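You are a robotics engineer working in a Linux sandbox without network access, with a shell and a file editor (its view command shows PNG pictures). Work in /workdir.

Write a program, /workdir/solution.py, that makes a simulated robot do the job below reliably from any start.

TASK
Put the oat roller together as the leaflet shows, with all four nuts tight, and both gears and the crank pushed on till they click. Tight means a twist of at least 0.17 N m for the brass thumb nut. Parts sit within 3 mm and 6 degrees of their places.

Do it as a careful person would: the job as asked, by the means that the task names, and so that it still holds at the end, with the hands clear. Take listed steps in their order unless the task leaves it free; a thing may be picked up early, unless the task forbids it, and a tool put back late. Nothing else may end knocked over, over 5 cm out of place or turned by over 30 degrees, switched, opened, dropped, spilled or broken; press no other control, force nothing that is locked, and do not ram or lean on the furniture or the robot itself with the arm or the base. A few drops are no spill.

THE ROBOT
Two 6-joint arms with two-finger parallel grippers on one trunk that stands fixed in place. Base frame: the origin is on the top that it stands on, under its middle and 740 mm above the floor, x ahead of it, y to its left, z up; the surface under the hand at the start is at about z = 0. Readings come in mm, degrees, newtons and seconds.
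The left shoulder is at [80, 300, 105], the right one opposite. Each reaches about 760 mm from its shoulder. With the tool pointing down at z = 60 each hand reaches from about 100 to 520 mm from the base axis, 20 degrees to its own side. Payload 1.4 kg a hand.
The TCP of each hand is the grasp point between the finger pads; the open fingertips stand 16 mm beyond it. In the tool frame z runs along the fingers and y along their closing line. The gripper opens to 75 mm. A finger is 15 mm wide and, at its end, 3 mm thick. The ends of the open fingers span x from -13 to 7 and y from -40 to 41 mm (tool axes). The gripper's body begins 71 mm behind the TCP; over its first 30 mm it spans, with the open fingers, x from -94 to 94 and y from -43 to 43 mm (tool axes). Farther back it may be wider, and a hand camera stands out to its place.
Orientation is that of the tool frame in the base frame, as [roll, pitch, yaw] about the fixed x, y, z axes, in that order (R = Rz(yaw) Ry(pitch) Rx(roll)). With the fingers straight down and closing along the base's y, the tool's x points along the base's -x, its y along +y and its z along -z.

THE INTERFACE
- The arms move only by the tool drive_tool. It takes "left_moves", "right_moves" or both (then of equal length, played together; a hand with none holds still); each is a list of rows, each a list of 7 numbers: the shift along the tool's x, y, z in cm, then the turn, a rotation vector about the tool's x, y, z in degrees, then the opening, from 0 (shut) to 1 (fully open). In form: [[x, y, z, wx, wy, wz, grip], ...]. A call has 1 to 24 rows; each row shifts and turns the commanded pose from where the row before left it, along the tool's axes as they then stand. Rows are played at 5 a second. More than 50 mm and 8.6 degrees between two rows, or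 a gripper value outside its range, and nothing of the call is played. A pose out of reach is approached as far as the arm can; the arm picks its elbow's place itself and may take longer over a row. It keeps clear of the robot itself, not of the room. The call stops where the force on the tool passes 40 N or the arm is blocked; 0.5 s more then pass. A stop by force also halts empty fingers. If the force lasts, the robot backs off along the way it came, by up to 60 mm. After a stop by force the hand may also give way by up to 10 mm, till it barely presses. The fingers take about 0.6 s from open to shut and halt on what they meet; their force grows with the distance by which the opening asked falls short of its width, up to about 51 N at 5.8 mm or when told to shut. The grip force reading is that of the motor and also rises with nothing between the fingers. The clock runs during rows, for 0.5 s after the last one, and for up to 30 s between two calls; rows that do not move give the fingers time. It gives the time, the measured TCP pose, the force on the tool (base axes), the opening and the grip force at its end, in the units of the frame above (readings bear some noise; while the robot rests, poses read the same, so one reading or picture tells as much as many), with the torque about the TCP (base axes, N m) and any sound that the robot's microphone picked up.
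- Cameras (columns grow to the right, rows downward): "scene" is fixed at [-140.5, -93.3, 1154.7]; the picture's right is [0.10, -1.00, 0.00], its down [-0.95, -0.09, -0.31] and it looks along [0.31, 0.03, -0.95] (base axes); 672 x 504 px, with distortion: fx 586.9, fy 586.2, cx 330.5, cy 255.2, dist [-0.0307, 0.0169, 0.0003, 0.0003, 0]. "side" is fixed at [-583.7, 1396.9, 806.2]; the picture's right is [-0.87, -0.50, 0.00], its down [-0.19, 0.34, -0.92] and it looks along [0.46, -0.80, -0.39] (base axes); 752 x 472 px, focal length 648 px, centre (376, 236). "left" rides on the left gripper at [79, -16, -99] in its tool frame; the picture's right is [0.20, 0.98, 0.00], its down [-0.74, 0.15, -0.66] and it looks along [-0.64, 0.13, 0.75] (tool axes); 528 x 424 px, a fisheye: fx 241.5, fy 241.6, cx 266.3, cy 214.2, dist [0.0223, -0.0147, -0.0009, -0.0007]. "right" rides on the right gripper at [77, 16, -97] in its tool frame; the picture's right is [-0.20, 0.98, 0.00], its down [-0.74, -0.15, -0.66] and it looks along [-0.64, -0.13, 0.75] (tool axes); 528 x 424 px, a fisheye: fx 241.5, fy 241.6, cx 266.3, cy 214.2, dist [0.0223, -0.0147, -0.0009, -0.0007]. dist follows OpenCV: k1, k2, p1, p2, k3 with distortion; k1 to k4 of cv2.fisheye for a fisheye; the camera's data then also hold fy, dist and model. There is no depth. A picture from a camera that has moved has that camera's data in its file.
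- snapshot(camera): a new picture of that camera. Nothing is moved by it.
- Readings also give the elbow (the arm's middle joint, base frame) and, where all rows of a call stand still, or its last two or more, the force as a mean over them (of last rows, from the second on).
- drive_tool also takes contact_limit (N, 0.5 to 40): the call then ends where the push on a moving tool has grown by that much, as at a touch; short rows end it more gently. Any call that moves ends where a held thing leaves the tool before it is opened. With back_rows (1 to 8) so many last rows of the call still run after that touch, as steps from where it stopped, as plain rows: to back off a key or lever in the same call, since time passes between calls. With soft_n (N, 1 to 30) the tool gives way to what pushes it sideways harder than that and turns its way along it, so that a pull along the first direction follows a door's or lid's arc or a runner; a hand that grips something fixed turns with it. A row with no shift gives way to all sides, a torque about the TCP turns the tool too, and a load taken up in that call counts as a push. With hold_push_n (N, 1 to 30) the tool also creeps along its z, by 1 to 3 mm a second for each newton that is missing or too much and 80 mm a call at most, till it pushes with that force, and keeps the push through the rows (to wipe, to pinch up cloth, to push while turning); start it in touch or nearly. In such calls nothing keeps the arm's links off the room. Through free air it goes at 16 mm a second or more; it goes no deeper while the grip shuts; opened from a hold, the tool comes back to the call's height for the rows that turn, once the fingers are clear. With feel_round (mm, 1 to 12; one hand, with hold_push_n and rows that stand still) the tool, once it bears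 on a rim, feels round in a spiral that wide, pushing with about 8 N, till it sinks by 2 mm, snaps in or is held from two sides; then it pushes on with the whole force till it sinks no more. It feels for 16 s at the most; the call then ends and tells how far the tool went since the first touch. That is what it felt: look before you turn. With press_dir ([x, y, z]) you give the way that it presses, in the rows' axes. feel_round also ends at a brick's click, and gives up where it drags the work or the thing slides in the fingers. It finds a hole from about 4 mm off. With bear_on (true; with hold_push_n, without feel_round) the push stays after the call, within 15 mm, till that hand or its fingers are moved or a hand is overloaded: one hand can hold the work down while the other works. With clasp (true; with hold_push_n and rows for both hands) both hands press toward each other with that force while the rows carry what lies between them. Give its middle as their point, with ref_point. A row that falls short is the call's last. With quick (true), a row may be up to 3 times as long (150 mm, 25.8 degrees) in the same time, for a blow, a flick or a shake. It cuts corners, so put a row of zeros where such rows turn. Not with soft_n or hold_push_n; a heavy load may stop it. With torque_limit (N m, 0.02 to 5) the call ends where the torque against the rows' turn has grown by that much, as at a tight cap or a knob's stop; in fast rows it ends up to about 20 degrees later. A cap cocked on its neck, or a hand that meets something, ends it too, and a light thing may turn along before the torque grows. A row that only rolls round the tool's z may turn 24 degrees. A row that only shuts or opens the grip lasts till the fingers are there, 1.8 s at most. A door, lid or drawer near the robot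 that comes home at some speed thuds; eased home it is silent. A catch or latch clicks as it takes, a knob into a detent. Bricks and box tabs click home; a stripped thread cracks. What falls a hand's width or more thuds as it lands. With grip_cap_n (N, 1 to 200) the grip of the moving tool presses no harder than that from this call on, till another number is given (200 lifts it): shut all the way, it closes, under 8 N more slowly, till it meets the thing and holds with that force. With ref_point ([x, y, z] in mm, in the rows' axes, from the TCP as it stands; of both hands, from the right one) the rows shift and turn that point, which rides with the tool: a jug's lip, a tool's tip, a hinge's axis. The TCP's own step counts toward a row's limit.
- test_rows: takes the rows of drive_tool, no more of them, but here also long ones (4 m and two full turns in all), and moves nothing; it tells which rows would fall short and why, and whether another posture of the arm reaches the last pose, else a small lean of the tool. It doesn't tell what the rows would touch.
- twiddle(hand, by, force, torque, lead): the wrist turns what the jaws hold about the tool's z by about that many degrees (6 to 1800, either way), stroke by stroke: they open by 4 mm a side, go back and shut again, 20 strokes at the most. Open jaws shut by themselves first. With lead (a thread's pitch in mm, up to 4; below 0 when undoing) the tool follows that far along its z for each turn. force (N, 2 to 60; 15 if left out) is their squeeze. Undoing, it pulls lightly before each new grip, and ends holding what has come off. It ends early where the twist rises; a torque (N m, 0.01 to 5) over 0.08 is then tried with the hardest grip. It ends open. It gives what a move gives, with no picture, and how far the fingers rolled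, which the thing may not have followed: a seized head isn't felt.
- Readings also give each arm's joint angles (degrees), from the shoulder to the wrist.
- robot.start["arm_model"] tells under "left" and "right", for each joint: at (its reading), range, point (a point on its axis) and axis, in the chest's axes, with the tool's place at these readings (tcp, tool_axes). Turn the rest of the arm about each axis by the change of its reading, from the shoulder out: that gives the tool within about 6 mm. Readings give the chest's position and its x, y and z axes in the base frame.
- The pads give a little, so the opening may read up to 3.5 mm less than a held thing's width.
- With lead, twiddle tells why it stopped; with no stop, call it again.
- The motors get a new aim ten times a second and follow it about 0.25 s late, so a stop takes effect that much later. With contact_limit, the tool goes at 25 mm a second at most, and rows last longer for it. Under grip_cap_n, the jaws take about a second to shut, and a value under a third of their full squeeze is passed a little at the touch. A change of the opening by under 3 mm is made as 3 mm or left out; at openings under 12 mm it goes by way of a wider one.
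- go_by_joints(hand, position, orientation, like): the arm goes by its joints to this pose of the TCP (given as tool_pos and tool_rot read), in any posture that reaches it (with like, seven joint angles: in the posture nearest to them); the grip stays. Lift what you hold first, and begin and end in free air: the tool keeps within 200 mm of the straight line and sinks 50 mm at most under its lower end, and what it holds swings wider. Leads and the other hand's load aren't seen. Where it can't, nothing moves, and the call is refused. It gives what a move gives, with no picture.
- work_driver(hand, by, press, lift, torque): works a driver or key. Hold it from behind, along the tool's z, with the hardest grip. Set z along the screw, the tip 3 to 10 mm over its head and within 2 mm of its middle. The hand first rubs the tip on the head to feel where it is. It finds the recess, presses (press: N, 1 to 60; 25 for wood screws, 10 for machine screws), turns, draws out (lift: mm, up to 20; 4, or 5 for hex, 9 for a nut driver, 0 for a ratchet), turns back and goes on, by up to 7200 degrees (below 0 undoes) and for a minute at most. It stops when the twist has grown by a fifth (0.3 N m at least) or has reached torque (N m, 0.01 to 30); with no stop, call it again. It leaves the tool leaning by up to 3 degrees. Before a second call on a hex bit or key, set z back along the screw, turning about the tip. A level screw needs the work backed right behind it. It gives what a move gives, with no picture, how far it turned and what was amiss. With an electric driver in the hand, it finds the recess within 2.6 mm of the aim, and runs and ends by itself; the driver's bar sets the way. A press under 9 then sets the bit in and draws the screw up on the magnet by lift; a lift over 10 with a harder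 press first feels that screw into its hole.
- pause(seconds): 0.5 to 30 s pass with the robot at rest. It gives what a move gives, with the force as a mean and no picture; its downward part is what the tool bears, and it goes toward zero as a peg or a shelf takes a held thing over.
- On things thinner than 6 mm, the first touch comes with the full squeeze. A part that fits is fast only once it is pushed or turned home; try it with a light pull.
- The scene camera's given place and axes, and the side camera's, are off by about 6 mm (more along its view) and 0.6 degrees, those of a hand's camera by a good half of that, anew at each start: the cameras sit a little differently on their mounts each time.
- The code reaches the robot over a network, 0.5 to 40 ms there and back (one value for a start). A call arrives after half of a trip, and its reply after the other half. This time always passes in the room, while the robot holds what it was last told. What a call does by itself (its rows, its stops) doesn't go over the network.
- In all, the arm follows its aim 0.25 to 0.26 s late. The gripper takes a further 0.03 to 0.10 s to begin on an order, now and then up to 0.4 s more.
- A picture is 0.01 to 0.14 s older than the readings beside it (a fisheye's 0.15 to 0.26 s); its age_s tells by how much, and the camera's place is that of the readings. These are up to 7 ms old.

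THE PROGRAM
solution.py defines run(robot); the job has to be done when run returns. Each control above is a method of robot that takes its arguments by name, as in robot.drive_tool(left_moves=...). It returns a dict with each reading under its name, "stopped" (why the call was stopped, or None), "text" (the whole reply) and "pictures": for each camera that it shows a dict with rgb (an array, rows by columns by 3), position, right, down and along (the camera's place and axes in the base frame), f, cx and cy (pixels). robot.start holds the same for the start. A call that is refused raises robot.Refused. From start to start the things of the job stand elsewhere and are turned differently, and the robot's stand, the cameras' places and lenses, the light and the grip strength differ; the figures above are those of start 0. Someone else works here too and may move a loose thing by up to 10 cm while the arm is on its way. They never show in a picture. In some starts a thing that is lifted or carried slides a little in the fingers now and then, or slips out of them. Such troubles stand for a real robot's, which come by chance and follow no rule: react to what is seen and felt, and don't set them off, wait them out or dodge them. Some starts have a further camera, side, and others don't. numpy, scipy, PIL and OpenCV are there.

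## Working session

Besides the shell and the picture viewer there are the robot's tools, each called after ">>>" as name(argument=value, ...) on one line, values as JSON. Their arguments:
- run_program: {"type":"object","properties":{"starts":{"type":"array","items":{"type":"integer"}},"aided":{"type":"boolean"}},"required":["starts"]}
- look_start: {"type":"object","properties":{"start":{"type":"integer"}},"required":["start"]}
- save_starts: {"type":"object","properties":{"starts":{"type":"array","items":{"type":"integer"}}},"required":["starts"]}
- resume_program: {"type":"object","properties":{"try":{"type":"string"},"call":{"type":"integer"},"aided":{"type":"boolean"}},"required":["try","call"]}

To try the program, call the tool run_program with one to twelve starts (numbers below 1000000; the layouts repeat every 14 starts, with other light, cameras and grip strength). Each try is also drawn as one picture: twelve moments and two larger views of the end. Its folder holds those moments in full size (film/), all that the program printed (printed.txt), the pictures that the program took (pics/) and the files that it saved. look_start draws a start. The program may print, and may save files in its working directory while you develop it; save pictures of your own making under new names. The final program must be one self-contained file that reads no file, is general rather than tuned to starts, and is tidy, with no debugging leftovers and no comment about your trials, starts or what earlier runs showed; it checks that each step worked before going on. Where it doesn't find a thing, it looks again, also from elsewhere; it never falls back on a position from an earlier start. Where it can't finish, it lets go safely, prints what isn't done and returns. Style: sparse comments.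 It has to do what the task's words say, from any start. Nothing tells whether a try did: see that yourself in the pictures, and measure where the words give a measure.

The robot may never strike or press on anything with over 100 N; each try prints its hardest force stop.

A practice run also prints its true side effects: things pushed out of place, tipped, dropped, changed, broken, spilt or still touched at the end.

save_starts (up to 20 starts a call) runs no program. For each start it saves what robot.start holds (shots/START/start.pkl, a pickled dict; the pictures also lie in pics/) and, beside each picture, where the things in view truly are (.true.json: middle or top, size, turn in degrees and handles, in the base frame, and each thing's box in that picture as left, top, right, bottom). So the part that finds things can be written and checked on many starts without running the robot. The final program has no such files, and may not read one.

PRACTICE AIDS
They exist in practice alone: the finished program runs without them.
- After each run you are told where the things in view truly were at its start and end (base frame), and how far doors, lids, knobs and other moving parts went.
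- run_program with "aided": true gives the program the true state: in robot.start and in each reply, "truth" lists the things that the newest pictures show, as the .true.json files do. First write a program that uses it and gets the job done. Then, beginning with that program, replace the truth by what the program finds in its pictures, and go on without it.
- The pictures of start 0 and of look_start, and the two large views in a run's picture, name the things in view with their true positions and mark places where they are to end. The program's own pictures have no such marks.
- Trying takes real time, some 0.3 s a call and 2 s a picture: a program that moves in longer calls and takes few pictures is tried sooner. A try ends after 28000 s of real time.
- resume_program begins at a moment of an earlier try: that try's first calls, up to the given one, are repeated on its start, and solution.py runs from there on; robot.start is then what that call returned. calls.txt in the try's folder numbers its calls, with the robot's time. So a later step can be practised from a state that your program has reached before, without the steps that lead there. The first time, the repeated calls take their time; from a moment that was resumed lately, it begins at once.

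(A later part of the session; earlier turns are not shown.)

```bash
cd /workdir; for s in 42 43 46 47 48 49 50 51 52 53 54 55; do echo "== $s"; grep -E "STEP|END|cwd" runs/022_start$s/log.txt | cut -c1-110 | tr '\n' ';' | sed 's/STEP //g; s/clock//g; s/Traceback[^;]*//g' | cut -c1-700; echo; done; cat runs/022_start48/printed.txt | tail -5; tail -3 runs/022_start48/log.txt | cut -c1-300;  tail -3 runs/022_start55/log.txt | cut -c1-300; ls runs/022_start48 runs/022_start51
```

```text
== 42
0 1 cwd /workdir/runs/022_start42 2;16 455 OK survey  55.5;79 915 OK bring_base  185.7;126 1156 OK fit frame  264.3;158 1293 OK fit frame  316.8;342 2070 FAILED fit box y_ways([thing], places) or self.relay(thing, givers, takers):;593 3039 FAILED fit fluted roller lclose(s.goal[:3, 3], p) for p in taken)]);593 3039 END;

== 43
0 1 cwd /workdir/runs/022_start43 2;16 471 OK survey  60.7;88 988 OK bring_base  210.9;127 1173 OK fit frame  279.3;188 1465 OK fit frame  398.7;338 2239 OK fit box  767.2;360 2354 OK fit black roller  827.2;388 2469 OK fit fluted roller  889.9;412 2522 OK fit bar  931.9;445 2635 OK fit bar  988.9;452 3061 FAILED fit white gear     ~~~~~~~~~^^^^^^^^^^^^^^^^^;1009 6111 FAILED fit brass gear     ~~~~~~~~~^^^^^^^^^^^^^^^^^;1011 6117 END;

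== 46
0 1 cwd /workdir/runs/022_start46 2;16 308 OK survey  51.8;90 1035 OK bring_base  261.0;114 1148 OK fit frame  305.4;167 1382 OK fit frame  408.8;394 2441 FAILED fit box lclose(s.goal[:3, 3], p) for p in taken)]);646 3347 FAILED fit fluted roller lclose(s.goal[:3, 3], p) for p in taken)]);646 3347 END;

== 47
0 1 cwd /workdir/runs/022_start47 2;16 467 OK survey  56.6;17 672 OK bring_base  56.6;58 864 OK fit frame  125.8;103 1070 OK fit frame  211.1;255 1878 FAILED fit box lclose(s.goal[:3, 3], p) for p in taken)]);513 2904 FAILED fit black roller lclose(s.goal[:3, 3], p) for p in taken)]);513 2904 END;

== 48
0 1 cwd /workdir/runs/022_start48 2;16 272 OK survey  50.2;

== 49
0 1 cwd /workdir/runs/022_start49 2;18 648 OK survey  63.6;296 1767 OK bring_base  613.8;308 1809 FAILED fit frame nd not t.done), None) or self.mount(kind);308 1809 END;

== 50
0 1 cwd /workdir/runs/022_start50 2;14 124 OK survey  44.2;109 1067 OK bring_base  314.2;132 1185 OK fit frame  357.9;170 1384 OK fit frame  422.3;223 1579 OK fit box  513.5;248 1675 OK fit fluted roller  562.5;273 1793 OK fit black roller  616.8;310 1954 OK fit bar  690.4;336 2048 OK fit bar  733.9;468 2650 FAILED fit white gear               ~~~~~~~~~~^^^^^^;527 2876 OK fit brass gear  1100.0;688 3414 OK fit crank  1418.7;717 3494 OK fit hopper  1467.1;768 3623 OK fit lid  1540.6;769 3625 END;

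== 51
0 0 cwd /workdir/runs/022_start51 2;16 472 OK survey  56.2;

== 52
0 1 cwd /workdir/runs/022_start52 2;16 488 OK survey  63.5;152 1284 OK bring_base  357.2;223 1646 OK fit frame  480.6;292 1993 OK fit frame  599.9;462 2616 FAILED fit box lclose(s.goal[:3, 3], p) for p in taken)]);702 3509 FAILED fit fluted roller lclose(s.goal[:3, 3], p) for p in taken)]);702 3509 END;

== 53
0 1 cwd /workdir/runs/022_start53 2;14 421 OK survey  45.0;133 1154 OK bring_base  319.7;178 1389 OK fit frame  408.3;222 1566 OK fit frame  481.8;407 2446 FAILED fit box lclose(s.goal[:3, 3], p) for p in taken)]);635 3295 FAILED fit fluted roller lclose(s.goal[:3, 3], p) for p in taken)]);635 3295 END;

== 54
0 1 cwd /workdir/runs/022_start54 2;16 451 OK survey  50.8;

== 55
0 1 cwd /workdir/runs/022_start55 2;

16 272 find base [ 346. -381.] 145 0.33 leaflet [436. 131.] 50 1.00 lid [ 813. -260.] 1 1.00 hopper [ 465. -270.] 117 1.00 frame [ 399. -153.] 143 0.59 frame [133. 132.] 122 0.57 cradle [ 482. -508.] -62 0.55 fluted roller [ 455. -522.] -62 1.00 black roller [ 509. -494.] -62 1.00 box [367.  40.] -1
16 272 STEP OK survey clock 50.2
17 308   scene bas98 lid95 hop69 fra88 fra93 cra67 flu83 bla83 box78 cra79 bar85 bar84 whi92 bra100 nut90 nut75 nut90 nut81
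12 106   look right pic12 [6.9 2.3] bas68 lid86 hop52 fra76 fra83 box67 bar74 whi97 bra65 nut67 nut68 nut80 nut87 F88
14 114   look right pic14 [8.4 0.6] bas47 fra75 fra68 box51 bar68 nut72 nut59 F81
16 125   look right pic16 [1.9 0.4] bas73 lid88 hop52 fra75 fra91 box67 cra62 whi87 bra89 nut67 nut81 F94
runs/022_start48:
calls.txt
film
film.png
log.txt
ov
pics
printed.txt
solution.py

runs/022_start51:
log.txt
ov
pics
printed.txt
solution.py
```

```bash
cd /workdir && cat /sys/fs/cgroup/memory.events /sys/fs/cgroup/memory.max /sys/fs/cgroup/memory.peak 2>/dev/null; dmesg 2>/dev/null | tail -5; free -m; df -h /workdir | tail -1; du -sh runs; for s in 42 46 47 52 53; do echo "== $s"; grep -E "TROUBLE" runs/022_start$s/log.txt | cut -c1-120 | awk '{$2="";print}' | head -14; done
```

```text
               total        used        free      shared  buff/cache   available
Mem:            3984         295        3775          13          77        3689
Swap:              0           0           0
/dev/vda        252G  3.2G   78G   4% /
1.5G	runs
== 42
203  TROUBLE Trouble('the box does not sit right')
214  TROUBLE Trouble('the grip on the box failed')
257  TROUBLE Trouble('not found: box')
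290  TROUBLE Trouble('no clear way for the right arm')
307  TROUBLE Trouble('the grip on the box failed')
341  TROUBLE Trouble('the box is not where it was')
383  TROUBLE Trouble('not found: box')
425  TROUBLE Trouble('not found: box')
467  TROUBLE Trouble('not found: box')
509  TROUBLE Trouble('not found: box')
551  TROUBLE Trouble('not found: box')
593  TROUBLE Trouble('not found: box')
== 46
209  TROUBLE Trouble('the box does not sit right')
219  TROUBLE Trouble('no clear way for the right arm')
221  TROUBLE Trouble('no clear way for the right arm')
222  TROUBLE Trouble('no clear way for the right arm')
268  TROUBLE Trouble('not found: box')
310  TROUBLE Trouble('not found: box')
352  TROUBLE Trouble('not found: box')
394  TROUBLE Trouble('not found: box')
436  TROUBLE Trouble('not found: box')
478  TROUBLE Trouble('not found: box')
520  TROUBLE Trouble('not found: box')
562  TROUBLE Trouble('not found: box')
604  TROUBLE Trouble('not found: box')
646  TROUBLE Trouble('not found: box')
== 47
114  TROUBLE Trouble('the box slipped out of the fingers')
145  TROUBLE Trouble('the box does not sit right')
155  TROUBLE Trouble('no clear way for the right arm')
157  TROUBLE Trouble('no clear way for the right arm')
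158  TROUBLE Trouble('no clear way for the right arm')
194  TROUBLE Trouble('the box does not sit right')
206  TROUBLE Trouble('no clear way for the right arm')
208  TROUBLE Trouble('no clear way for the right arm')
209  TROUBLE Trouble('no clear way for the right arm')
255  TROUBLE Trouble('not found: box')
298  TROUBLE Trouble('not found: box')
341  TROUBLE Trouble('not found: box')
384  TROUBLE Trouble('not found: box')
427  TROUBLE Trouble('not found: box')
== 52
304  TROUBLE Trouble('the box cannot be put in place as it is held')
329  TROUBLE Trouble('the box cannot be put in place as it is held')
348  TROUBLE Trouble('the box cannot be put in place as it is held')
404  TROUBLE Trouble('the box does not sit right')
415  TROUBLE Trouble('no clear way for the right arm')
417  TROUBLE Trouble('no clear way for the right arm')
418  TROUBLE Trouble('no clear way for the right arm')
462  TROUBLE Trouble('not found: box')
502  TROUBLE Trouble('not found: box')
542  TROUBLE Trouble('not found: box')
582  TROUBLE Trouble('not found: box')
622  TROUBLE Trouble('not found: box')
662  TROUBLE Trouble('not found: box')
702  TROUBLE Trouble('not found: box')
== 53
255  TROUBLE Trouble('the box does not sit right')
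268  TROUBLE Trouble('no clear way for the right arm')
286  TROUBLE Trouble('no clear way for the left arm')
288  TROUBLE Trouble('no clear way for the left arm')
289  TROUBLE Trouble('no clear way for the left arm')
331  TROUBLE Trouble('not found: box')
369  TROUBLE Trouble('not found: box')
407  TROUBLE Trouble('not found: box')
445  TROUBLE Trouble('not found: box')
483  TROUBLE Trouble('not found: box')
521  TROUBLE Trouble('not found: box')
559  TROUBLE Trouble('not found: box')
597  TROUBLE Trouble('not found: box')
635  TROUBLE Trouble('not found: box')
```

```bash
cd /workdir && for s in 42 46 47 52 53 50 43; do echo "== $s"; awk '/PICK box/{f=1} f' runs/022_start$s/log.txt | grep -vE "  look|  scene|settle" | awk '/does not sit|STEP OK/{print; exit} {print}' | cut -c1-190 | awk '{$2="";print}' | tail -16; done
```

```text
== 42
167  closed 4.3 for 4.4 rel [ 0.1 0. -0.2 0.1 0. 0.5]
169  in hand [ 0.2 0.6 -0.8 0.4 0.1 1.3] 0.6628690316095315 F [-1.56 0.82 -1.72] [-0.01 0.04 0.03]
169  CARRY box 0.2 tool z [ 0.39 -0.3 -0.87]
171  in hand [ 0.3 0.7 -0.2 -0.2 -0. -0.6] 0.6271702370238265 F [ 0.59 0.14 -1.09] [-0.01 0.01 0.05]
177  FETCH box [4.0] [3.4]
177  PICK box left [442. 355. 0.] tool z [ 0.21 0.27 -0.94] x [-0.57 -0.75 -0.34] centre [ 1.8 56.2 36.5] cost 1.13 3.97 6
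184  closed 4.0 for 4.4 rel [-0.2 -0. 0.2 -0.1 -0.4 0.4]
186  in hand [-0.4 0.5 -0.3 -1.5 -0.1 1.4] 0.6218974897011146 F [ 0.61 -0.05 -2.02] [-0.01 -0.06 0.02]
186  CARRY box 2.1 tool z [-0.16 -0.29 -0.94]
189  in hand [ 0.1 0.2 -0.4 -1.2 -0.8 -0.2] 0.5870662903686563 F [ 0. -0.45 0.88] [0.08 0.03 0. ]
191  in hand [ 0.2 0.2 -0.4 -1. -1.1 -0.6] 0.6243597192325393 F [ 0.35 -0.91 0.08] [0.08 0. 0.01]
197  bite (0, 0) left 75.6 of 82.0 F [ 0.78 -0.6 -0.44] [0.02 0. 0. ] off [ 0.3 -0.1 0. -0.3 1.4 75.6]
198  slide 0 F [-0.22 -0.23 0.3 ] [0.05 0.03 0. ] off [ 0.1 0. 0.1 -0.5 0.4 8.4] None
200  slide 0 F [ 1.61 -2.49 0.24] [0.05 0.05 0.01] off [-0.1 0.1 -0. -1.4 2. 3.2] None
203  MISFIT box 0.59 [-0.2 2.8 4.7 5.3] [-4. -2.3 2.5 -2.2 1.8 -0.2]
203  TROUBLE Trouble('the box does not sit right')
== 46
176  closed 4.2 for 4.4 rel [-0.1 -0.1 -0.1 0.9 0. 1.2]
178  in hand [ 0.3 0.6 -0.3 0.9 0.1 1.2] 0.6869105445756689 F [ 1.97 1.09 -1.38] [-0.04 0.02 -0.02]
178  CARRY box 0.2 tool z [-0.12 -0.48 -0.87]
180  in hand [-0. 0.3 -0.1 0.5 0.2 1.9] 0.6450145256720441 F [0.21 0. 0.61] [ 0.02 0.03 -0.01]
186  FETCH box [2.1] [1.3, 1.9, 2.9]
186  PICK box right [ 339. -562. -0.] tool z [ 0. -0. -1.] x [-0.25 -0.97 0. ] centre [ 0. -70.5 22. ] cost 0.0 2.14 6
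193  closed 18.9 for 18.8 rel [-0.2 0. 0. 0.3 -0.4 -0.8]
195  in hand [-0. -0.3 -0.3 1.1 0.2 -1.2] 0.6858064057334621 F [-0.7 0.12 -1.57] [ 0.02 -0.02 -0.02]
195  CARRY box 1.4 tool z [ 0. 0. -1.]
197  in hand [-0.4 -0.7 -0.3 1.5 0.1 -1.5] 0.7551437770299 F [-0.26 -0.31 -0.56] [-0.01 -0.04 0.02]
199  in hand [-0.3 -0.7 -0.4 1.4 0.1 -1.5] 0.7409948332633015 F [1.21 1.28 0.17] [ 0.02 0.03 -0.02]
203  bite (0, 0) left 78.4 of 82.0 F [1.9 1.11 1.8 ] [ 0.01 -0.01 0.01] off [-0. -0.1 0. -0.2 -0.1 78.4]
204  slide 0 F [-0.13 -0.18 0.52] [-0.03 0. -0.01] off [-0.1 -0.2 -0.1 -0.8 -0.4 9.3] None
206  slide 0 F [0.65 0.62 0.42] [ 0. -0.07 -0.01] off [-0.1 -0.2 0. -0.9 1.4 5.4] None
209  MISFIT box 0.6 [4.2 3. 2.7 2.7] [ 1.5 -2.2 0.7 -2. 2.2 4.2]
209  TROUBLE Trouble('the box does not sit right')
== 47
117  find box --
119  find box [ 92. 133.] 5 0.33
119  FETCH box [1.8, 2.5] [0.8, 0.9, 0.9]
119  PICK box right [ 92. 133. 0.] tool z [-0.06 0.64 -0.77] x [ 0.07 -0.76 -0.64] centre [ 0. -74.5 23. ] cost 1.03 1.81 6
127  closed 18.7 for 18.8 rel [-0.1 -0. -0.1 0.3 0.1 0.2]
129  in hand [-0.3 -0.1 -0.3 -0.4 0. 0.7] 0.6980533766338601 F [ 0.11 -0.14 -2.45] [-0.02 0.01 -0.01]
129  CARRY box 0.3 tool z [ 0.64 0.07 -0.76]
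131  in hand [-0.1 -5. -0.4 -0.4 -0. 2. ] 0.7730670079012784 F [0.19 1.46 0.04] [-0.04 0.04 0. ]
131  CARRY box 0.2 tool z [ 0.71 0.07 -0.71]
133  in hand [ 0.1 -5. -0.6 -0.7 0. 2.1] 0.7956078548015055 F [0.83 2.37 0.74] [0. 0.1 0.01]
135  in hand [ 0.1 -5. -0.4 -0.5 -0. 2. ] 0.797223958314018 F [0.01 0.29 0.31] [ 0. 0.05 -0.02]
139  bite (0, 0) left 77.0 of 82.0 F [-0.61 0.16 0.93] [-0.01 0.03 0.01] off [-0.2 0.2 -0.2 0.8 -0.6 77. ]
140  slide 0 F [0.12 0.02 0.46] [ 0. 0.02 -0.01] off [-0.2 0.1 -0.2 0.5 -0.2 8.6] None
142  slide 0 F [-0.81 -0.04 0.52] [-0.03 0.03 -0.01] off [ 0. 0.1 -0.3 1.2 2.6 5. ] None
145  MISFIT box 0.66 [2.3 0.6 0.5 0.6] [ 0.2 0.5 0.2 -0.2 0.6 2.3]
145  TROUBLE Trouble('the box does not sit right')
== 52
127  lift 28 5.6 [-1.46 -3.58 7.54] [ 0.6 -1.02 -20.28] [ 0.25 -0.2 -0.01] 1.3
128  lift 31 5.6 [-0.09 -5.97 10.84] [ -2.1 3.5 -21.6] [ 0.18 -0.23 0. ] 1.9
129  hauled 5.6 [ 5.68 -14.26 5.66] [ 5.74 -8.86 -20.59] [ 0.15 -0.13 0.04] 3.7 None
133  after [ 256.46 -103.14 74.31] [ 253.01 -103.05 72.81] 0.7383822815046085 planned [251.35 -88.66 75.08] stud [39. 42.] step [-63.81 101.63]
134  ROUTE 4.4 [96] from [ 253.21 -103.24 72.84] to [221.27 -74.23 78.69] 3.4 3.3 []
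134  PICK base left [ 253. -103. -1.] tool z [ 0.34 -0.37 -0.87] x [-0.59 0.64 -0.5 ] centre [ 39. 42. 100.] cost 0.3 1.27 6
141  lift 16 5.6 [-2.64 -0.86 2.53] [ 2.94 -3.29 -16.78] [0.21 0.04 0.02] 0.8
142  lift 19 5.6 [-2.45 -1.17 3.03] [ 3.66 -5.3 -16.45] [ 0.19 0.1 -0.06] 0.9
143  lift 22 5.6 [-2.55 -1.69 3.32] [ 3.5 -5.93 -16.73] [ 0.32 -0.06 0. ] 1.1
144  lift 25 5.6 [-2.97 -3.03 4.68] [ 1.29 -0.52 -19.71] [ 0.02 -0.03 -0.04] 1.3
145  lift 28 5.6 [-3. -3.97 6.27] [ 1.88 -4.27 -17.87] [ 0.11 0. -0.02] 1.4
146  lift 31 5.6 [-2.42 -5.11 7.57] [ -0.34 1.94 -22.24] [ 0.04 0.04 -0.03] 1.6
147  hauled 5.6 [ 5.7 -16.06 7.71] [ 5.3 -9.28 -20.43] [ 0.07 -0.11 -0.04] 4.2 None
151  after [227.98 -89.43 79.81] [224.64 -87.74 80.66] 0.6950372308894184 planned [221.34 -74.07 78.61] stud [39. 42.] step [13.82 42.83]
152  ROUTE 3.9 [] from [224.83 -87.8 80.68] to [224.83 -87.8 80.68] 3.9 3.3 []
152  STEP OK bring_base clock 357.2
== 53
108  lift 28 5.7 [13.01 4.79 5.77] [ 0.27 -3.82 -23.87] [0.29 0.13 0.01] 3.1
109  lift 31 5.7 [13.61 5.4 6.36] [ 1.42 -4.2 -24.11] [0.37 0.18 0.03] 3.3
110  hauled 5.7 [10.28 0.43 3.28] [ -4.18 -7.11 -23.86] [-0.04 0.1 0. ] 2.5 None
114  after [ 343.98 -255.29 -143.28] [ 342.94 -258.26 -143.01] 0.8174704379411258 planned [ 336.43 -255.96 -140.56] stud [-39. -42.] step [-119.85 6.03]
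115  ROUTE 5.9 [50] from [ 342.72 -258.39 -143.02] to [ 398.02 -183.76 -108.2 ] 4.9 3.0 []
115  PICK base right [ 343. -258. -0.] tool z [ 0.24 -0.1 -0.96] x [-0.89 0.38 -0.26] centre [-39. 42. 100.] cost 0.07 2.02 6
122  lift 16 5.7 [1.38 4.33 2.31] [ -2.02 -2.23 -17.37] [-0.1 0.23 0.03] 1.0
123  lift 19 5.7 [1.57 4.73 2.5 ] [ -5.74 -1.43 -22.08] [-0.26 -0.07 0.06] 1.1
124  lift 22 5.7 [1.66 5.14 2.79] [ -5.62 -1.14 -21.64] [-0.34 -0.11 0.06] 1.3
125  lift 25 5.7 [1.45 5.53 3.28] [ -5.68 -1.1 -23.07] [-0.29 -0.15 0.06] 1.5
126  lift 28 5.7 [1.34 6.54 4.24] [ 1.52 -0.29 -19.43] [-0.25 0.16 0.06] 1.9
127  lift 31 5.7 [0.55 7.23 5.94] [ 0.78 0.08 -18.85] [-0.21 0.24 0.02] 1.9
128  hauled 5.7 [-2.01 4.21 5.15] [-10.99 -6.28 -21.93] [-0.08 0.09 0.06] 0.9 None
132  after [ 396.92 -180.14 -107.21] [ 395.02 -183.61 -106.89] 0.7167452483663012 planned [ 398.49 -183.04 -108.38] stud [-39. 42.] step [-106.07 -56.11]
133  ROUTE 4.9 [] from [ 395.03 -183.96 -106.85] to [ 395.03 -183.96 -106.85] 4.9 3.0 []
133  STEP OK bring_base clock 319.7
== 50
184  in hand [ 0.1 1.2 -0.4 1.5 -0.2 0.2] 0.7181064375451974 F [-0.55 1.09 -1.76] [-0.04 -0.03 0.03]
184  CARRY box 0.3 tool z [ 0.2 0.13 -0.97]
187  in hand [-0.3 0.9 -0.4 1.3 -0.5 0.2] 0.6791655204134199 F [-0.47 0.71 -0.52] [-0.01 0.02 -0.03]
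193  FETCH box [1.8] [0.9, 1.0, 1.0]
193  PICK box right [275. 29. -0.] tool z [ 0.54 0.35 -0.77] x [-0.64 -0.42 -0.64] centre [ 0. -74.5 23. ] cost 1.03 1.84 6
203  closed 18.7 for 18.8 rel [-0.2 -0.2 0.1 0.1 -0.5 0.1]
205  in hand [ 0. -0.3 0.1 -0.1 0. 0.6] 0.8638015691424576 F [ 0.49 -0.06 -2.24] [-0.01 0.02 0.03]
205  CARRY box 0.3 tool z [ 0.61 -0.21 -0.76]
207  in hand [ 0.3 0.3 0.4 -1. -0. 1.5] 0.8394404101800778 F [-0.33 0.11 0.47] [-0.02 0.03 -0.03]
209  in hand [ 0.3 0.2 0.4 -1.2 -0. 1.8] 0.856376233308119 F [-0.25 0.07 0.24] [ 0. 0.04 -0.01]
216  bite (0, 0) left 77.1 of 82.0 F [2.15 2.02 2.88] [0. 0.05 0.01] off [-0.1 -0.1 0.2 1. -0.8 77.1]
217  slide 0 F [ 0.05 0.58 -0.17] [ 0. 0.08 -0.04] off [ 0. 0. -0. 0.6 0.3 9.8] None
219  slide 0 F [0.09 0.52 0. ] [ 0.01 0.05 -0.02] off [ 0.1 0. -0.1 1. 2.6 5.1] None
222  MISFIT box 0.78 [1.2 1.4 0.9 0.9] [-0.9 -0. -0. 0.9 1.1 1.2]
223  TRUTH base [ 430. -168.] -109 box[ 0.7 -8.2 40. ]-1
223  STEP OK fit box clock 513.5
== 43
57  lift 28 5.6 [5. 2.49 6.42] [ 0.86 -1.17 -20.82] [-0.05 0.28 0. ] 1.4
58  lift 31 5.6 [5.5 1.39 7.31] [ 0. 0.37 -21.21] [-0.05 0.33 -0.03] 1.6
59  hauled 5.6 [10.16 -3.02 5.15] [ -0.28 -3.95 -24.01] [-0.1 0.26 0.02] 2.7 None
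63  after [326.52 175.65 -98.48] [326.27 178.09 -98.21] 0.7878148554692384 planned [317.52 179.71 -96.97] stud [-39. -42.] step [-44.94 2.26]
64  ROUTE 4.3 [74] from [326.07 178.28 -98.18] to [296.45 75.85 -72.77] 3.3 3.3 []
64  PICK base right [326. 178. 0.] tool z [ 0.31 0.39 -0.87] x [-0.53 -0.68 -0.5 ] centre [ 39. -42. 100.] cost 0.3 1.34 6
77  lift 16 5.6 [ 1.98 -0.24 3.27] [ -0.99 -1.31 -18.03] [ 0.24 -0.08 0.02] 0.4
78  lift 19 5.6 [ 1.97 -0.03 3.78] [ 3.01 7.14 -13.77] [0.01 0.15 0.01] 0.4
79  lift 22 5.6 [ 3.28 -1.61 4.58] [ 1.92 3.44 -17.98] [ 0.04 0.13 -0.02] 0.8
80  lift 25 5.6 [ 3.97 -1.17 6.01] [ -1.72 -3.94 -23.17] [0.21 0.14 0.01] 0.7
81  lift 28 5.6 [ 3.66 -0.54 7.14] [ 3.12 6.42 -18.06] [0.12 0.16 0.01] 0.9
82  lift 31 5.6 [ 5.62 1.65 11.02] [ 1.94 4.33 -18.08] [0.12 0.14 0. ] 1.4
83  hauled 5.6 [ 8.82 11.3 7.28] [ 4.61 8.7 -21.78] [0.09 0.28 0.05] 3.5 None
87  after [305.71 88.46 -73.05] [307.4 85.08 -75.48] 0.6401993479439635 planned [296.48 77.58 -72.75] stud [ 39. -42.] step [119.85 6.03]
88  ROUTE 3.6 [] from [307.27 84.81 -75.48] to [307.27 84.81 -75.48] 3.6 3.3 []
88  STEP OK bring_base clock 210.9
```

```bash
cd /workdir && cat src/d_parts.py src/g_plan.py
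```

```text
# ---------------------------------------------------------------- the kit
# Kit frame: origin under the middle of the base, x along the rollers toward the gears, y toward the back stop.

PLATE, FRAME_TOP, BAR_TOP, STUD_TOP, SHAFT_Z = 20.0, 102.0, 112.0, 124.0, 96.5
STUD_X, STUD_Y, ROLLER_Y = 39.0, 42.0, 16.0
STUDS = [(a * STUD_X, b * STUD_Y) for a in (-1, 1) for b in (-1, 1)]
CRADLE_SEATS = ((-30, 25.5), (30, 25.5))


def add_walls(s, lo, hi, wall, paint):
    def ring(x, y, z):
        return [(-x, -y, z), (x, -y, z), (x, y, z), (-x, y, z)]
    loops = [(ring(x, y, z), ring(x - wall, y - wall, z)) for x, y, z in (lo, hi)]
    for k in range(4):
        s.loft(*[[out[k - 1], out[k], inner[k], inner[k - 1]] for out, inner in loops], paint)


def add_roller(s, kind, at=(0, 0)):
    fluted = kind == 'fluted roller'
    s.rod(0, -30, 30, 15.5, 'steel' if fluted else 'dark', at).rod(0, -46, -30, 4.9, 'steel', at)
    s.rod(0, 30, 72 if fluted else 48, 4.9, 'steel', at)
    if not fluted:
        s.rod(0, 48, 58.5, 4, 'steel', at)


@lru_cache(None)
def shape_of(kind, stock=()):
    s = Shape(1.5 if kind in ('nut', 'white gear', 'brass gear') else 2.5)
    if kind == 'base':
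        s.box((-85, 85), (-72, 72), (0, PLATE), 'dark').box((-26, 26), (59.5, 66), (PLATE, 30), 'dark')
        for at in STUDS:
            s.rod(2, PLATE, STUD_TOP, 2.9, 'steel', at)
    elif kind == 'frame':
        s.box((-7.9, 7.9), (-54, 54), (0, 71.5), 'green').box((7.9, 22), (-54, 54), (0, 6), 'green')
        s.prism(0, -7.9, 7.9, [(-10.5, 71.5), (10.5, 71.5), (10.5, 80), (8.5, 82), (-8.5, 82), (-10.5, 80)], 'green')
        s.loft(*[[(x, -46, 6), (x, 46, 6), (x, 3, 58), (x, -3, 58)] for x in (7.9, 10.6)], 'green', False)
        for a in (-1, 1):
            s.prism(0, -7.9, 7.9, [(a * 21.5, 71.5), (a * 54, 71.5), (a * 54, 82), (a * 23.5, 82), (a * 21.5, 80)], 'green')
            s.hole(2, 82, 3.9, (0, a * STUD_Y))
    elif kind == 'bar':
        s.box((-8, 8), (-54, 54), (0, 9.8), 'steel').rod(2, 9.8, 21, 2.3, 'steel')
        s.hole(2, 9.8, 3.8, (0, -STUD_Y)).hole(2, 9.8, 3.8, (0, STUD_Y))
    elif kind == 'nut':
        s.rod(2, 4, 15, 11.75, 'brass').hole(2, 15, 3.1)
    elif kind == 'white gear':
        s.rod(2, 0, 12, 17.6, 'white').hole(2, 12, 3.8).hole(2, 0, 3.8)
    elif kind == 'brass gear':
        s.rod(2, 0, 12, 14.2, 'brass').hole(2, 12, 5).hole(2, 0, 5)
    elif kind in ROLLERS:
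        add_roller(s, kind)
    elif kind == 'crank':
        s.rod(0, 0, 17, 10.8, 'green').hole(0, 0, 5).box((11.2, 17), (-6.5, 6.5), (-55, 0), 'green')
        s.rod(0, 11.2, 17, 6.5, 'green', (0, -55)).rod(0, 21, 58, 11, 'wood', (0, -55), rims=(False, False))
        s.rod(0, 58, 61, 11, 'wood', (0, -55), 8, rims=(False, True))
    elif kind == 'hopper':
        levels = [(30, 20.6, 0), (30, 20.6, 26), (54, 46, 66), (54, 46, 76)]
        for lo, hi in zip(levels, levels[1:]):
            add_walls(s, lo, hi, 3, 'white')
        for a in (-1, 1):
            s.box((a * 30, a * 47), (-20, 20), (0, 4.5), 'white').hole(2, 4.5, 3.6, (a * STUD_X, 0))
    elif kind == 'lid':
        s.box((-56, 56), (-48, 48), (6, 10.8), 'red').box((-49, 49), (-41, 41), (0, 6), 'red').rod(2, 15, 33, 12.5, 'red')
    elif kind == 'box':
        add_walls(s, (29, 58.4, 0), (29, 58.4, 40), 4.4, 'wood')
        s.box((-25, 25), (-55, 55), (0, 4), 'wood').rod(1, -77.5, -62.5, 9.4, 'red', (22, 0))
        s.rod(1, -62.5, -58.4, 5.5, 'red', (22, 0))
    elif kind == 'cradle':
        s.box((-50, 50), (-48, 48), (0, 4), 'wood')
        for x in ((-44, -34), (34, 44)):
            s.box(x, (-48, 48), (4, 20.5), 'wood')
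            for y in ((-48, -37.4), (-22.6, 22.6), (37.4, 48)):
                s.box(x, y, (20.5, 29.5), 'wood')
        for roller, at in zip(stock, CRADLE_SEATS):
            add_roller(s, roller, at)
    elif kind == 'leaflet':
        s.step = 12
        s.prism(1, -213, 213, [(0, 0), (263, 152), (0, 152)], 'steel')
    return s.done()


ROUND = ('nut', 'white gear', 'brass gear')
ROLLERS = ('fluted roller', 'black roller')
COUNT = {'base': 1, 'leaflet': 1, 'lid': 1, 'hopper': 1, 'frame': 2, 'cradle': 1, 'fluted roller': 1, 'black roller': 1,
         'box': 1, 'crank': 1, 'bar': 2, 'white gear': 1, 'brass gear': 1, 'nut': 4}
WEIGHT = {'frame': 4.0, 'bar': 1.3, 'fluted roller': 3.5, 'black roller': 3.5, 'hopper': 0.8, 'lid': 0.8,
          'box': 0.6, 'crank': 0.6}


# ---------------------------------------------------------------- the hand (tool frame)

FINGER = [(15.4, 5.5, -5, 0, 3.1, 3.1), (0, 5.7, -18.4, 0, 5.4, 5), (-30.6, 6.5, -46, 2, 14.5, 4), (-60, 6.1, -80, 3.6, 28, 15)]
FINGER_BULK = [(16, 7, -7, 0, 3.2, 3.2), (0, 7, -21, 0, 5.8, 5.8), (-31, 7.5, -49, 0, 15, 12), (-71, 8, -94, 0, 32, 30)]


def camera_mount(sign):
    R = np.array([[-sign * 0.2029, -0.7385, -0.6430], [0.9792, -sign * 0.1531, -sign * 0.1331], [0, -0.6566, 0.7542]])
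    u, _, vt = np.linalg.svd(R)
    return pose(u @ vt, (79.0, sign * 16.4, -99.5))


def add_fingers(s, sections, opening):
    for side in (-1, 1):
        loops = [[(x, side * (opening / 2 + y), z) for x, y in ((front, inner), (front, outer), (back, rear), (back, inner))]
                 for z, front, back, inner, outer, rear in sections]
        for a, b in zip(loops, loops[1:]):
            s.loft(a, b, 'dark', False)
            s.marks += [s._along(p, q) for p, q in zip(a, b)]
        s.marks += [s._along(loops[0][k], loops[0][k - 1]) for k in range(4)]
    s.lines = s.marks[:1]


@lru_cache(64)
def finger_shape(opening):
    s = Shape(1.5)
    add_fingers(s, FINGER, opening)
    return s.done()


@lru_cache(256)
def hand_shape(opening, sign=None):
    """The room that the hand takes; with sign, that arm's camera is included."""
    s = Shape(12)
    add_fingers(s, FINGER_BULK, opening)
    half = max(45, opening / 2 + 32)
    s.box((-94, 8), (-half, half), (-84, -62), 'dark').box((-88, 0), (-48, 48), (-100, -84), 'dark')
    s.rod(2, -200, -100, 33, 'dark', (-44, 0))
    if sign:
        y = sign * 16.4
        s.box((60, 99), (y - 17, y + 17), (-120, -82), 'dark').box((-20, 70), sorted((-sign * 8, y + sign * 7)), (-124, -96), 'dark')
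    return s.done()


# ---------------------------------------------------------------- keeping clear

def beads(a, b, radius, count):
    return np.c_[np.linspace(a, b, count), np.full(count, radius)]


LINK_BALLS = ((1, beads((0, 0, 130), (0, 0, 225), 38, 3)), (2, beads((0, 0, 0), (-50, 0, 10), 52, 2)),
              (2, beads((-60, 0, 50), (-60, 0, 245), 38, 6)), (3, beads((0, 0, 0), (0, 0, 74), 42, 3)),
              (3, beads((-55, 0, 74), (-55, 0, 74), 42, 1)))
FIXED_BALLS = np.vstack([beads((0, 0, 5), (0, 0, 25), 48, 2), beads((0, 0, 65), (0, 0, 65), 38, 1),
                         beads((0, 0, 75), (-165, 0, 600), 28, 22), beads((-70, 0, 560), (-110, 0, 780), 80, 4)]
                        + [beads((60, y, 10), (75, y, 110), 52, 4) for y in (-300, 300)])
FOOT_PLATES = np.array([(x, s * y, 4) for s in (-1, 1) for x in range(22, 103, 8) for y in range(200, 401, 8)], float)


def arm_balls(arm, q, hand=True):
    """Centres (..., n, 3) and radii (n) of the spheres round an arm and what it holds."""
    F = arm.links(q)
    sets = [(F[k], balls) for k, balls in LINK_BALLS]
    if hand:
        tool = F[5] @ shift(*TCP_FROM_WRIST)
        sets.append((tool, hand_shape(5 * int(np.ceil(arm.grip / 5)), arm.chain.sign).balls))
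        sets += [(tool @ t.rel, t.shape.balls) for t in arm.world.things if t.parent is arm]
    return np.concatenate([apply(T, b[:, :3]) for T, b in sets], -2), np.concatenate([b[:, 3] for _, b in sets])


class Room:
    """Everything that one arm must keep clear of. `extra` holds (shape, pose) pairs that are not there yet."""

    def __init__(self, arm, skip=(), extra=(), alone=False, slack=0.0):
        self.arm, self.slack, world = arm, slack, arm.world
        solids = [(t.shape, t.pose) for t in world.things if t not in skip and not t.lost and t.parent is not arm]
        P = np.vstack([FOOT_PLATES] + [apply(T, shape.skin[0]) for shape, T in solids + list(extra)])
        self.points = P[P[:, 2] > 2]
        self.tree = cKDTree(self.points)
        others = [] if alone else [np.column_stack(arm_balls(h, h.q)) for h in world.hands if h is not arm]
        self.balls = np.vstack([FIXED_BALLS] + [b + [0, 0, 0, 12] for b in others])
        self.walls = [inv(t.pose)[0] - [0, 0, 0, 230] for t in world.of('leaflet') if not t.lost]

    def ball_gaps(self, q, hand=True):
        C, r = arm_balls(self.arm, q, hand)
        d = np.minimum(self.tree.query(C, distance_upper_bound=75)[0], C[..., 2])
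        for wall in self.walls:
            d = np.minimum(d, -(C @ wall[:3] + wall[3]))
        flat = C.reshape(-1, 3)
        near = self.balls[cKDTree(flat).query(self.balls[:, :3])[0] < self.balls[:, 3] + 75]
        if len(near):
            d = np.minimum(d, (cdist(flat, near[:, :3]) - near[:, 3]).min(1).reshape(d.shape))
        for k in range(4):
            d[..., 13:] = np.minimum(d[..., 13:], np.linalg.norm(C[..., 13:, :] - C[..., k, None, :], axis=-1) - r[k] - 8)
        return np.minimum(d - r, 20)

    def hand_gap(self, T, opening):
        """The least room (mm) round the hand at T; its body counts as nearer than its fingers."""
        shape, I = hand_shape(round(opening), self.arm.chain.sign), inv(T)
        extra = np.where(np.arange(len(shape.solids)) < 6, 0.0, 4.0)
        corners = apply(T, shape.hull)
        gaps = [corners[:, 2].min() - 4 * (shape.hull[corners[:, 2].argmin(), 2] < -20), 12.0]
        P = apply(I, self.points[np.all((self.points > corners.min(0) - 14) & (self.points < corners.max(0) + 14), 1)])
        P = P[np.all((P > shape.hull.min(0) - 14) & (P < shape.hull.max(0) + 14), 1)]
        if len(P):
            gaps.append((shape.depth(P) - extra).min())
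        own = np.column_stack(arm_balls(self.arm, self.arm.joints_for(T, False)[0], False))[:4]
        balls, covers = np.vstack([self.balls, own]), shape.balls
        gaps.append((cdist(apply(I, balls[:, :3]), covers[:, :3]) - balls[:, 3:] - covers[:, 3]).min())
        gaps += [-(corners @ wall[:3] + wall[3]).max() for wall in self.walls]
        return min(gaps)

    def crowding(self, poses, opening):
        """A cost for passing through these tool poses; infinite if something is in the way."""
        room, least = 12.0, 1 - self.slack
        for T in poses:
            room = min(room, self.hand_gap(T, opening))
            if room < least:
                return np.inf
        room = min(room, self.ball_gaps(self.arm.joints_for(poses, False)[0], False).min())
        return 4 / (max(room, 1) + 1) - 0.3 + max(1 - room, 0) if room >= least else np.inf

    def best(self, paths, costs, opening, patience=60):
        """Of some paths (n, k, 4, 4) of the tool, the cheapest one that can be followed: (cost, index)."""
        costs = costs + strain(self.arm, paths, self.slack).max(1)
        found = (np.inf, None)
        for i in np.argsort(costs)[:patience]:
            if costs[i] >= found[0] - 0.1:
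                break
            cost = costs[i] + self.crowding(paths[i], opening)
            if cost < found[0]:
                found = (cost, i)
        return found

    def raised(self, q, lift, pull):
        """The posture q with the wrist lifted and drawn toward a middle distance."""
        foot = self.arm.chain.foot
        w = self.arm.chain.frames(q)[3][:3, 3] - foot
        r = w[0] * np.cos(np.radians(q[0])) + w[1] * np.sin(np.radians(self.arm.chain.sign * q[0])) - 20
        w = np.array([r + pull * (210 - r), w[2] + lift])
        d, fore = np.clip(np.linalg.norm(w), 150, 505), np.hypot(*FORE)
        elbow = np.arccos((d * d - UPPER ** 2 - fore ** 2) / (2 * UPPER * fore))
        shoulder = np.degrees(np.arctan2(*w) - np.arctan2(fore * np.sin(elbow), UPPER + fore * np.cos(elbow)))
        elbow = np.degrees(elbow) + STRAIGHT
        return np.clip([q[0], shoulder, elbow, q[1:4].sum() - shoulder - elbow, q[4], q[5]], Q_LOW + 4, Q_HIGH - 4)

    def route(self, a, b):
        """Joint waypoints from a to b that keep clear, or None."""
        ends = self.ball_gaps(np.array([a, b]))
        places = arm_balls(self.arm, np.array([a, b]))[0]

        def shortfall(Q, margin):
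            C = arm_balls(self.arm, Q)[0]
            need = [gaps - 2 + 0.2 * np.maximum(np.linalg.norm(C - c, axis=-1) - 45, 0) for gaps, c in zip(ends, places)]
            return np.max(np.minimum(np.minimum(*need), margin) - self.ball_gaps(Q))

        def clear(p, q, margin):
            key = frozenset((p.tobytes(), q.tobytes())), margin
            if key not in tried:
                Q = np.linspace(p, q, int(span(p, q) / 14) + 2)
                tried[key] = all(shortfall(part, margin) <= 0 for part in (Q[2::5], Q) if len(part))
            return tried[key]

        def span(p, q):
            return np.abs(p - q) @ [6.5, 6, 5, 3.5, 2.5, 1.8]

        def length(way):
            return sum(map(span, way, way[1:]))

        def exits(q, margin):
            T = self.arm.chain.forward(q)
            asides = [T @ shift(z=-50)] + [moved(T, rz(a)[:3, :3] @ (45, 0, 15)) for a in range(0, 360, 45)]
            steps = [[q, p] for p, room in zip(*self.arm.chain.inverse(np.array(asides))) if room > 2]
            found = []
            for way in [[q]] + steps:
                if len(found) < 10 and clear(q, way[-1], margin):
                    lifted = [self.raised(way[-1], lift, pull) for lift in (40, 90, 150, 230) for pull in (0, 0.35, 1)]
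                    found += [way] + [way + [p] for p in lifted if clear(way[-1], p, margin)]
            return found

        tried, rng = {}, np.random.default_rng(0)
        for margin in (16, 6):
            if clear(a, b, margin):
                return np.array([a, b])
            ups = exits(a, margin), exits(b, margin)
            if not all(ups):
                continue
            ways = sorted((p + q[::-1] for p, q in product(*ups)), key=length)
            for way in ways[:60] + ways[60::3]:
                if all(clear(p, q, margin) for p, q in zip(way, way[1:])):
                    return np.array(way)
            for _ in range(150):
                p, q = (up[rng.integers(len(up))] for up in ups)
                between = p[-1] + rng.random(6) * (q[-1] - p[-1]) + rng.normal(size=6) * [8, 0, 0, 25, 25, 25]
                between = self.raised(between, rng.uniform(0, 150), rng.random())
                if clear(p[-1], between, margin) and clear(q[-1], between, margin):
                    return np.array(p + [between] + q[::-1])
        return None


def strain(arm, poses, slack=0.0):
    """A cost for tool poses near the joints' limits; infinite beyond them."""
    margin = arm.joints_for(poses, False)[1]
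    return np.where(margin > 3 - slack, 8 / np.maximum(margin, 2.5), np.inf)


# ---------------------------------------------------------------- ways to hold things

class Grip:
    def __init__(self, tool, centre, width, cost):
        self.tool, self.centre, self.width, self.cost = tool, np.array(centre, float), width, cost

    def opening(self, spare):
        return max(self.width + 2 * spare, 13)


def grips(centre, closing, width, leans, depth, cost=0.0, flips=(0, 180)):
    """Grips from above (along the thing's -z), the contact `depth` beyond the TCP."""
    anchor = pose(np.array([np.cross(closing, (0, 0, -1)), closing, (0, 0, -1)]).T, centre)
    return [Grip(anchor @ rz(flip) @ ry(lean) @ shift(z=-depth), centre, width, cost + (lean / 55) ** 2)
            for flip in flips for lean in leans]


@lru_cache(None)
def grips_of(kind):
    X, Y, leans = (1, 0, 0), (0, 1, 0), (-55, -47, -40, -30, -15, 0, 15, 30, 45)
    out = []
    if kind == 'frame':
        for y, z in ((-38, 68), (-26, 66), (0, 71), (26, 66), (38, 68)):
            out += grips((0, y, z), X, 15.8, leans, 7.5, abs(y) / 30)
    elif kind == 'box':
        out = grips((0, -70.5, 22), X, 18.8, leans, 7) + grips((0, -74.5, 23), X, 18.8, leans, 9, 0.5)
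        for a in (-1, 1):
            out += grips((a * 26.8, 0, 35.5), X, 4.4, leans, 11.5, 0.6)
            for x, flip in ((-1.8, 0), (1.8, 180)):
                out += grips((x, a * 56.2, 36.5), Y, 4.4, (-20,), 12, 1.0, (flip,))
    elif kind in ROLLERS:
        for x, (depth, cost) in product((-8, 0, 8), ((8, 0), (12.5, 0.6))):
            out += grips((x, 0, 0), Y, 31, leans, depth, cost + abs(x) / 30)
        out += grips((0, 0, 12), X, 60, (-15, 0, 15), 12, 0.8) + grips((0, 0, 13.5), X, 60, (-45, -38, -28, 28), 13.5, 1.0)
    elif kind == 'bar':
        for az in range(0, 180, 15):
            out += grips((0, 0, 16.5), rz(az)[:3, 0], 4.8, (-15, 0, 15), 11.8, 0, (0,))
            out += grips((0, 0, 18), rz(az)[:3, 0], 4.8, (-45, -38, -28, 28), 13, 0.2, (0,))
    elif kind == 'nut':
        out = grips((0, 0, 9.5), X, 23.5, leans[3:-1], 10, 0, (0,)) + grips((0, 0, 11), X, 23.5, leans, 13, 0.3, (0,))
    elif kind in ROUND:
        width = 35 if kind == 'white gear' else 27.5
        out = grips((0, 0, 7.5), X, width, leans[3:-1], 12, 0, (0,)) + grips((0, 0, 9), X, width, leans, 13.5, 0.3, (0,))
    elif kind == 'crank':
        lying = [grips((14, -z, 0), X, 6, leans, 10, z / 50) for z in (24, 32)] + [grips((40, -55, 0), Y, 22, leans, 9, 1)]
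        for g, side in product(sum(lying, []), (90, -90)):
            turned = rx(90) if side > 0 else rx(90) @ ry(180) @ shift(-2 * g.centre[0])
            out.append(Grip(turned @ g.tool, apply(turned, g.centre), g.width, g.cost))
    elif kind == 'hopper':
        for k in (-20, 0, 20):
            out += grips((k, 44.5, 71.5), Y, 3, leans, 11.5, abs(k) / 30) + grips((52.5, k, 71.5), X, 3, leans, 11.5, 0.2 + abs(k) / 30)
    elif kind == 'lid':
        for az in range(0, 180, 15):
            out += grips((0, 0, 24), rz(az)[:3, 0], 25, leans, 8, 0, (0,))
    elif kind == 'base':
        for at, az in product(STUDS, range(0, 360, 30)):
            out += grips((*at, 100), rz(az)[:3, 0], 5.8, (-60, -45, -30, -15, 0), 2, 0, (0,))
    own = shape_of(kind).skin[0]
    return [g for g in out if hand_shape(round(g.width + 1.6)).depth(apply(inv(g.tool), own)).min() > 0.1]


@lru_cache(None)
def symmetries(kind):
    if kind in ROLLERS:
        return rx(np.arange(0, 360, 10.0))
    return rz(np.arange(0, 360, 15.0 if kind in ROUND else 180.0 if kind in ('bar', 'hopper', 'lid') else 360.0))
```

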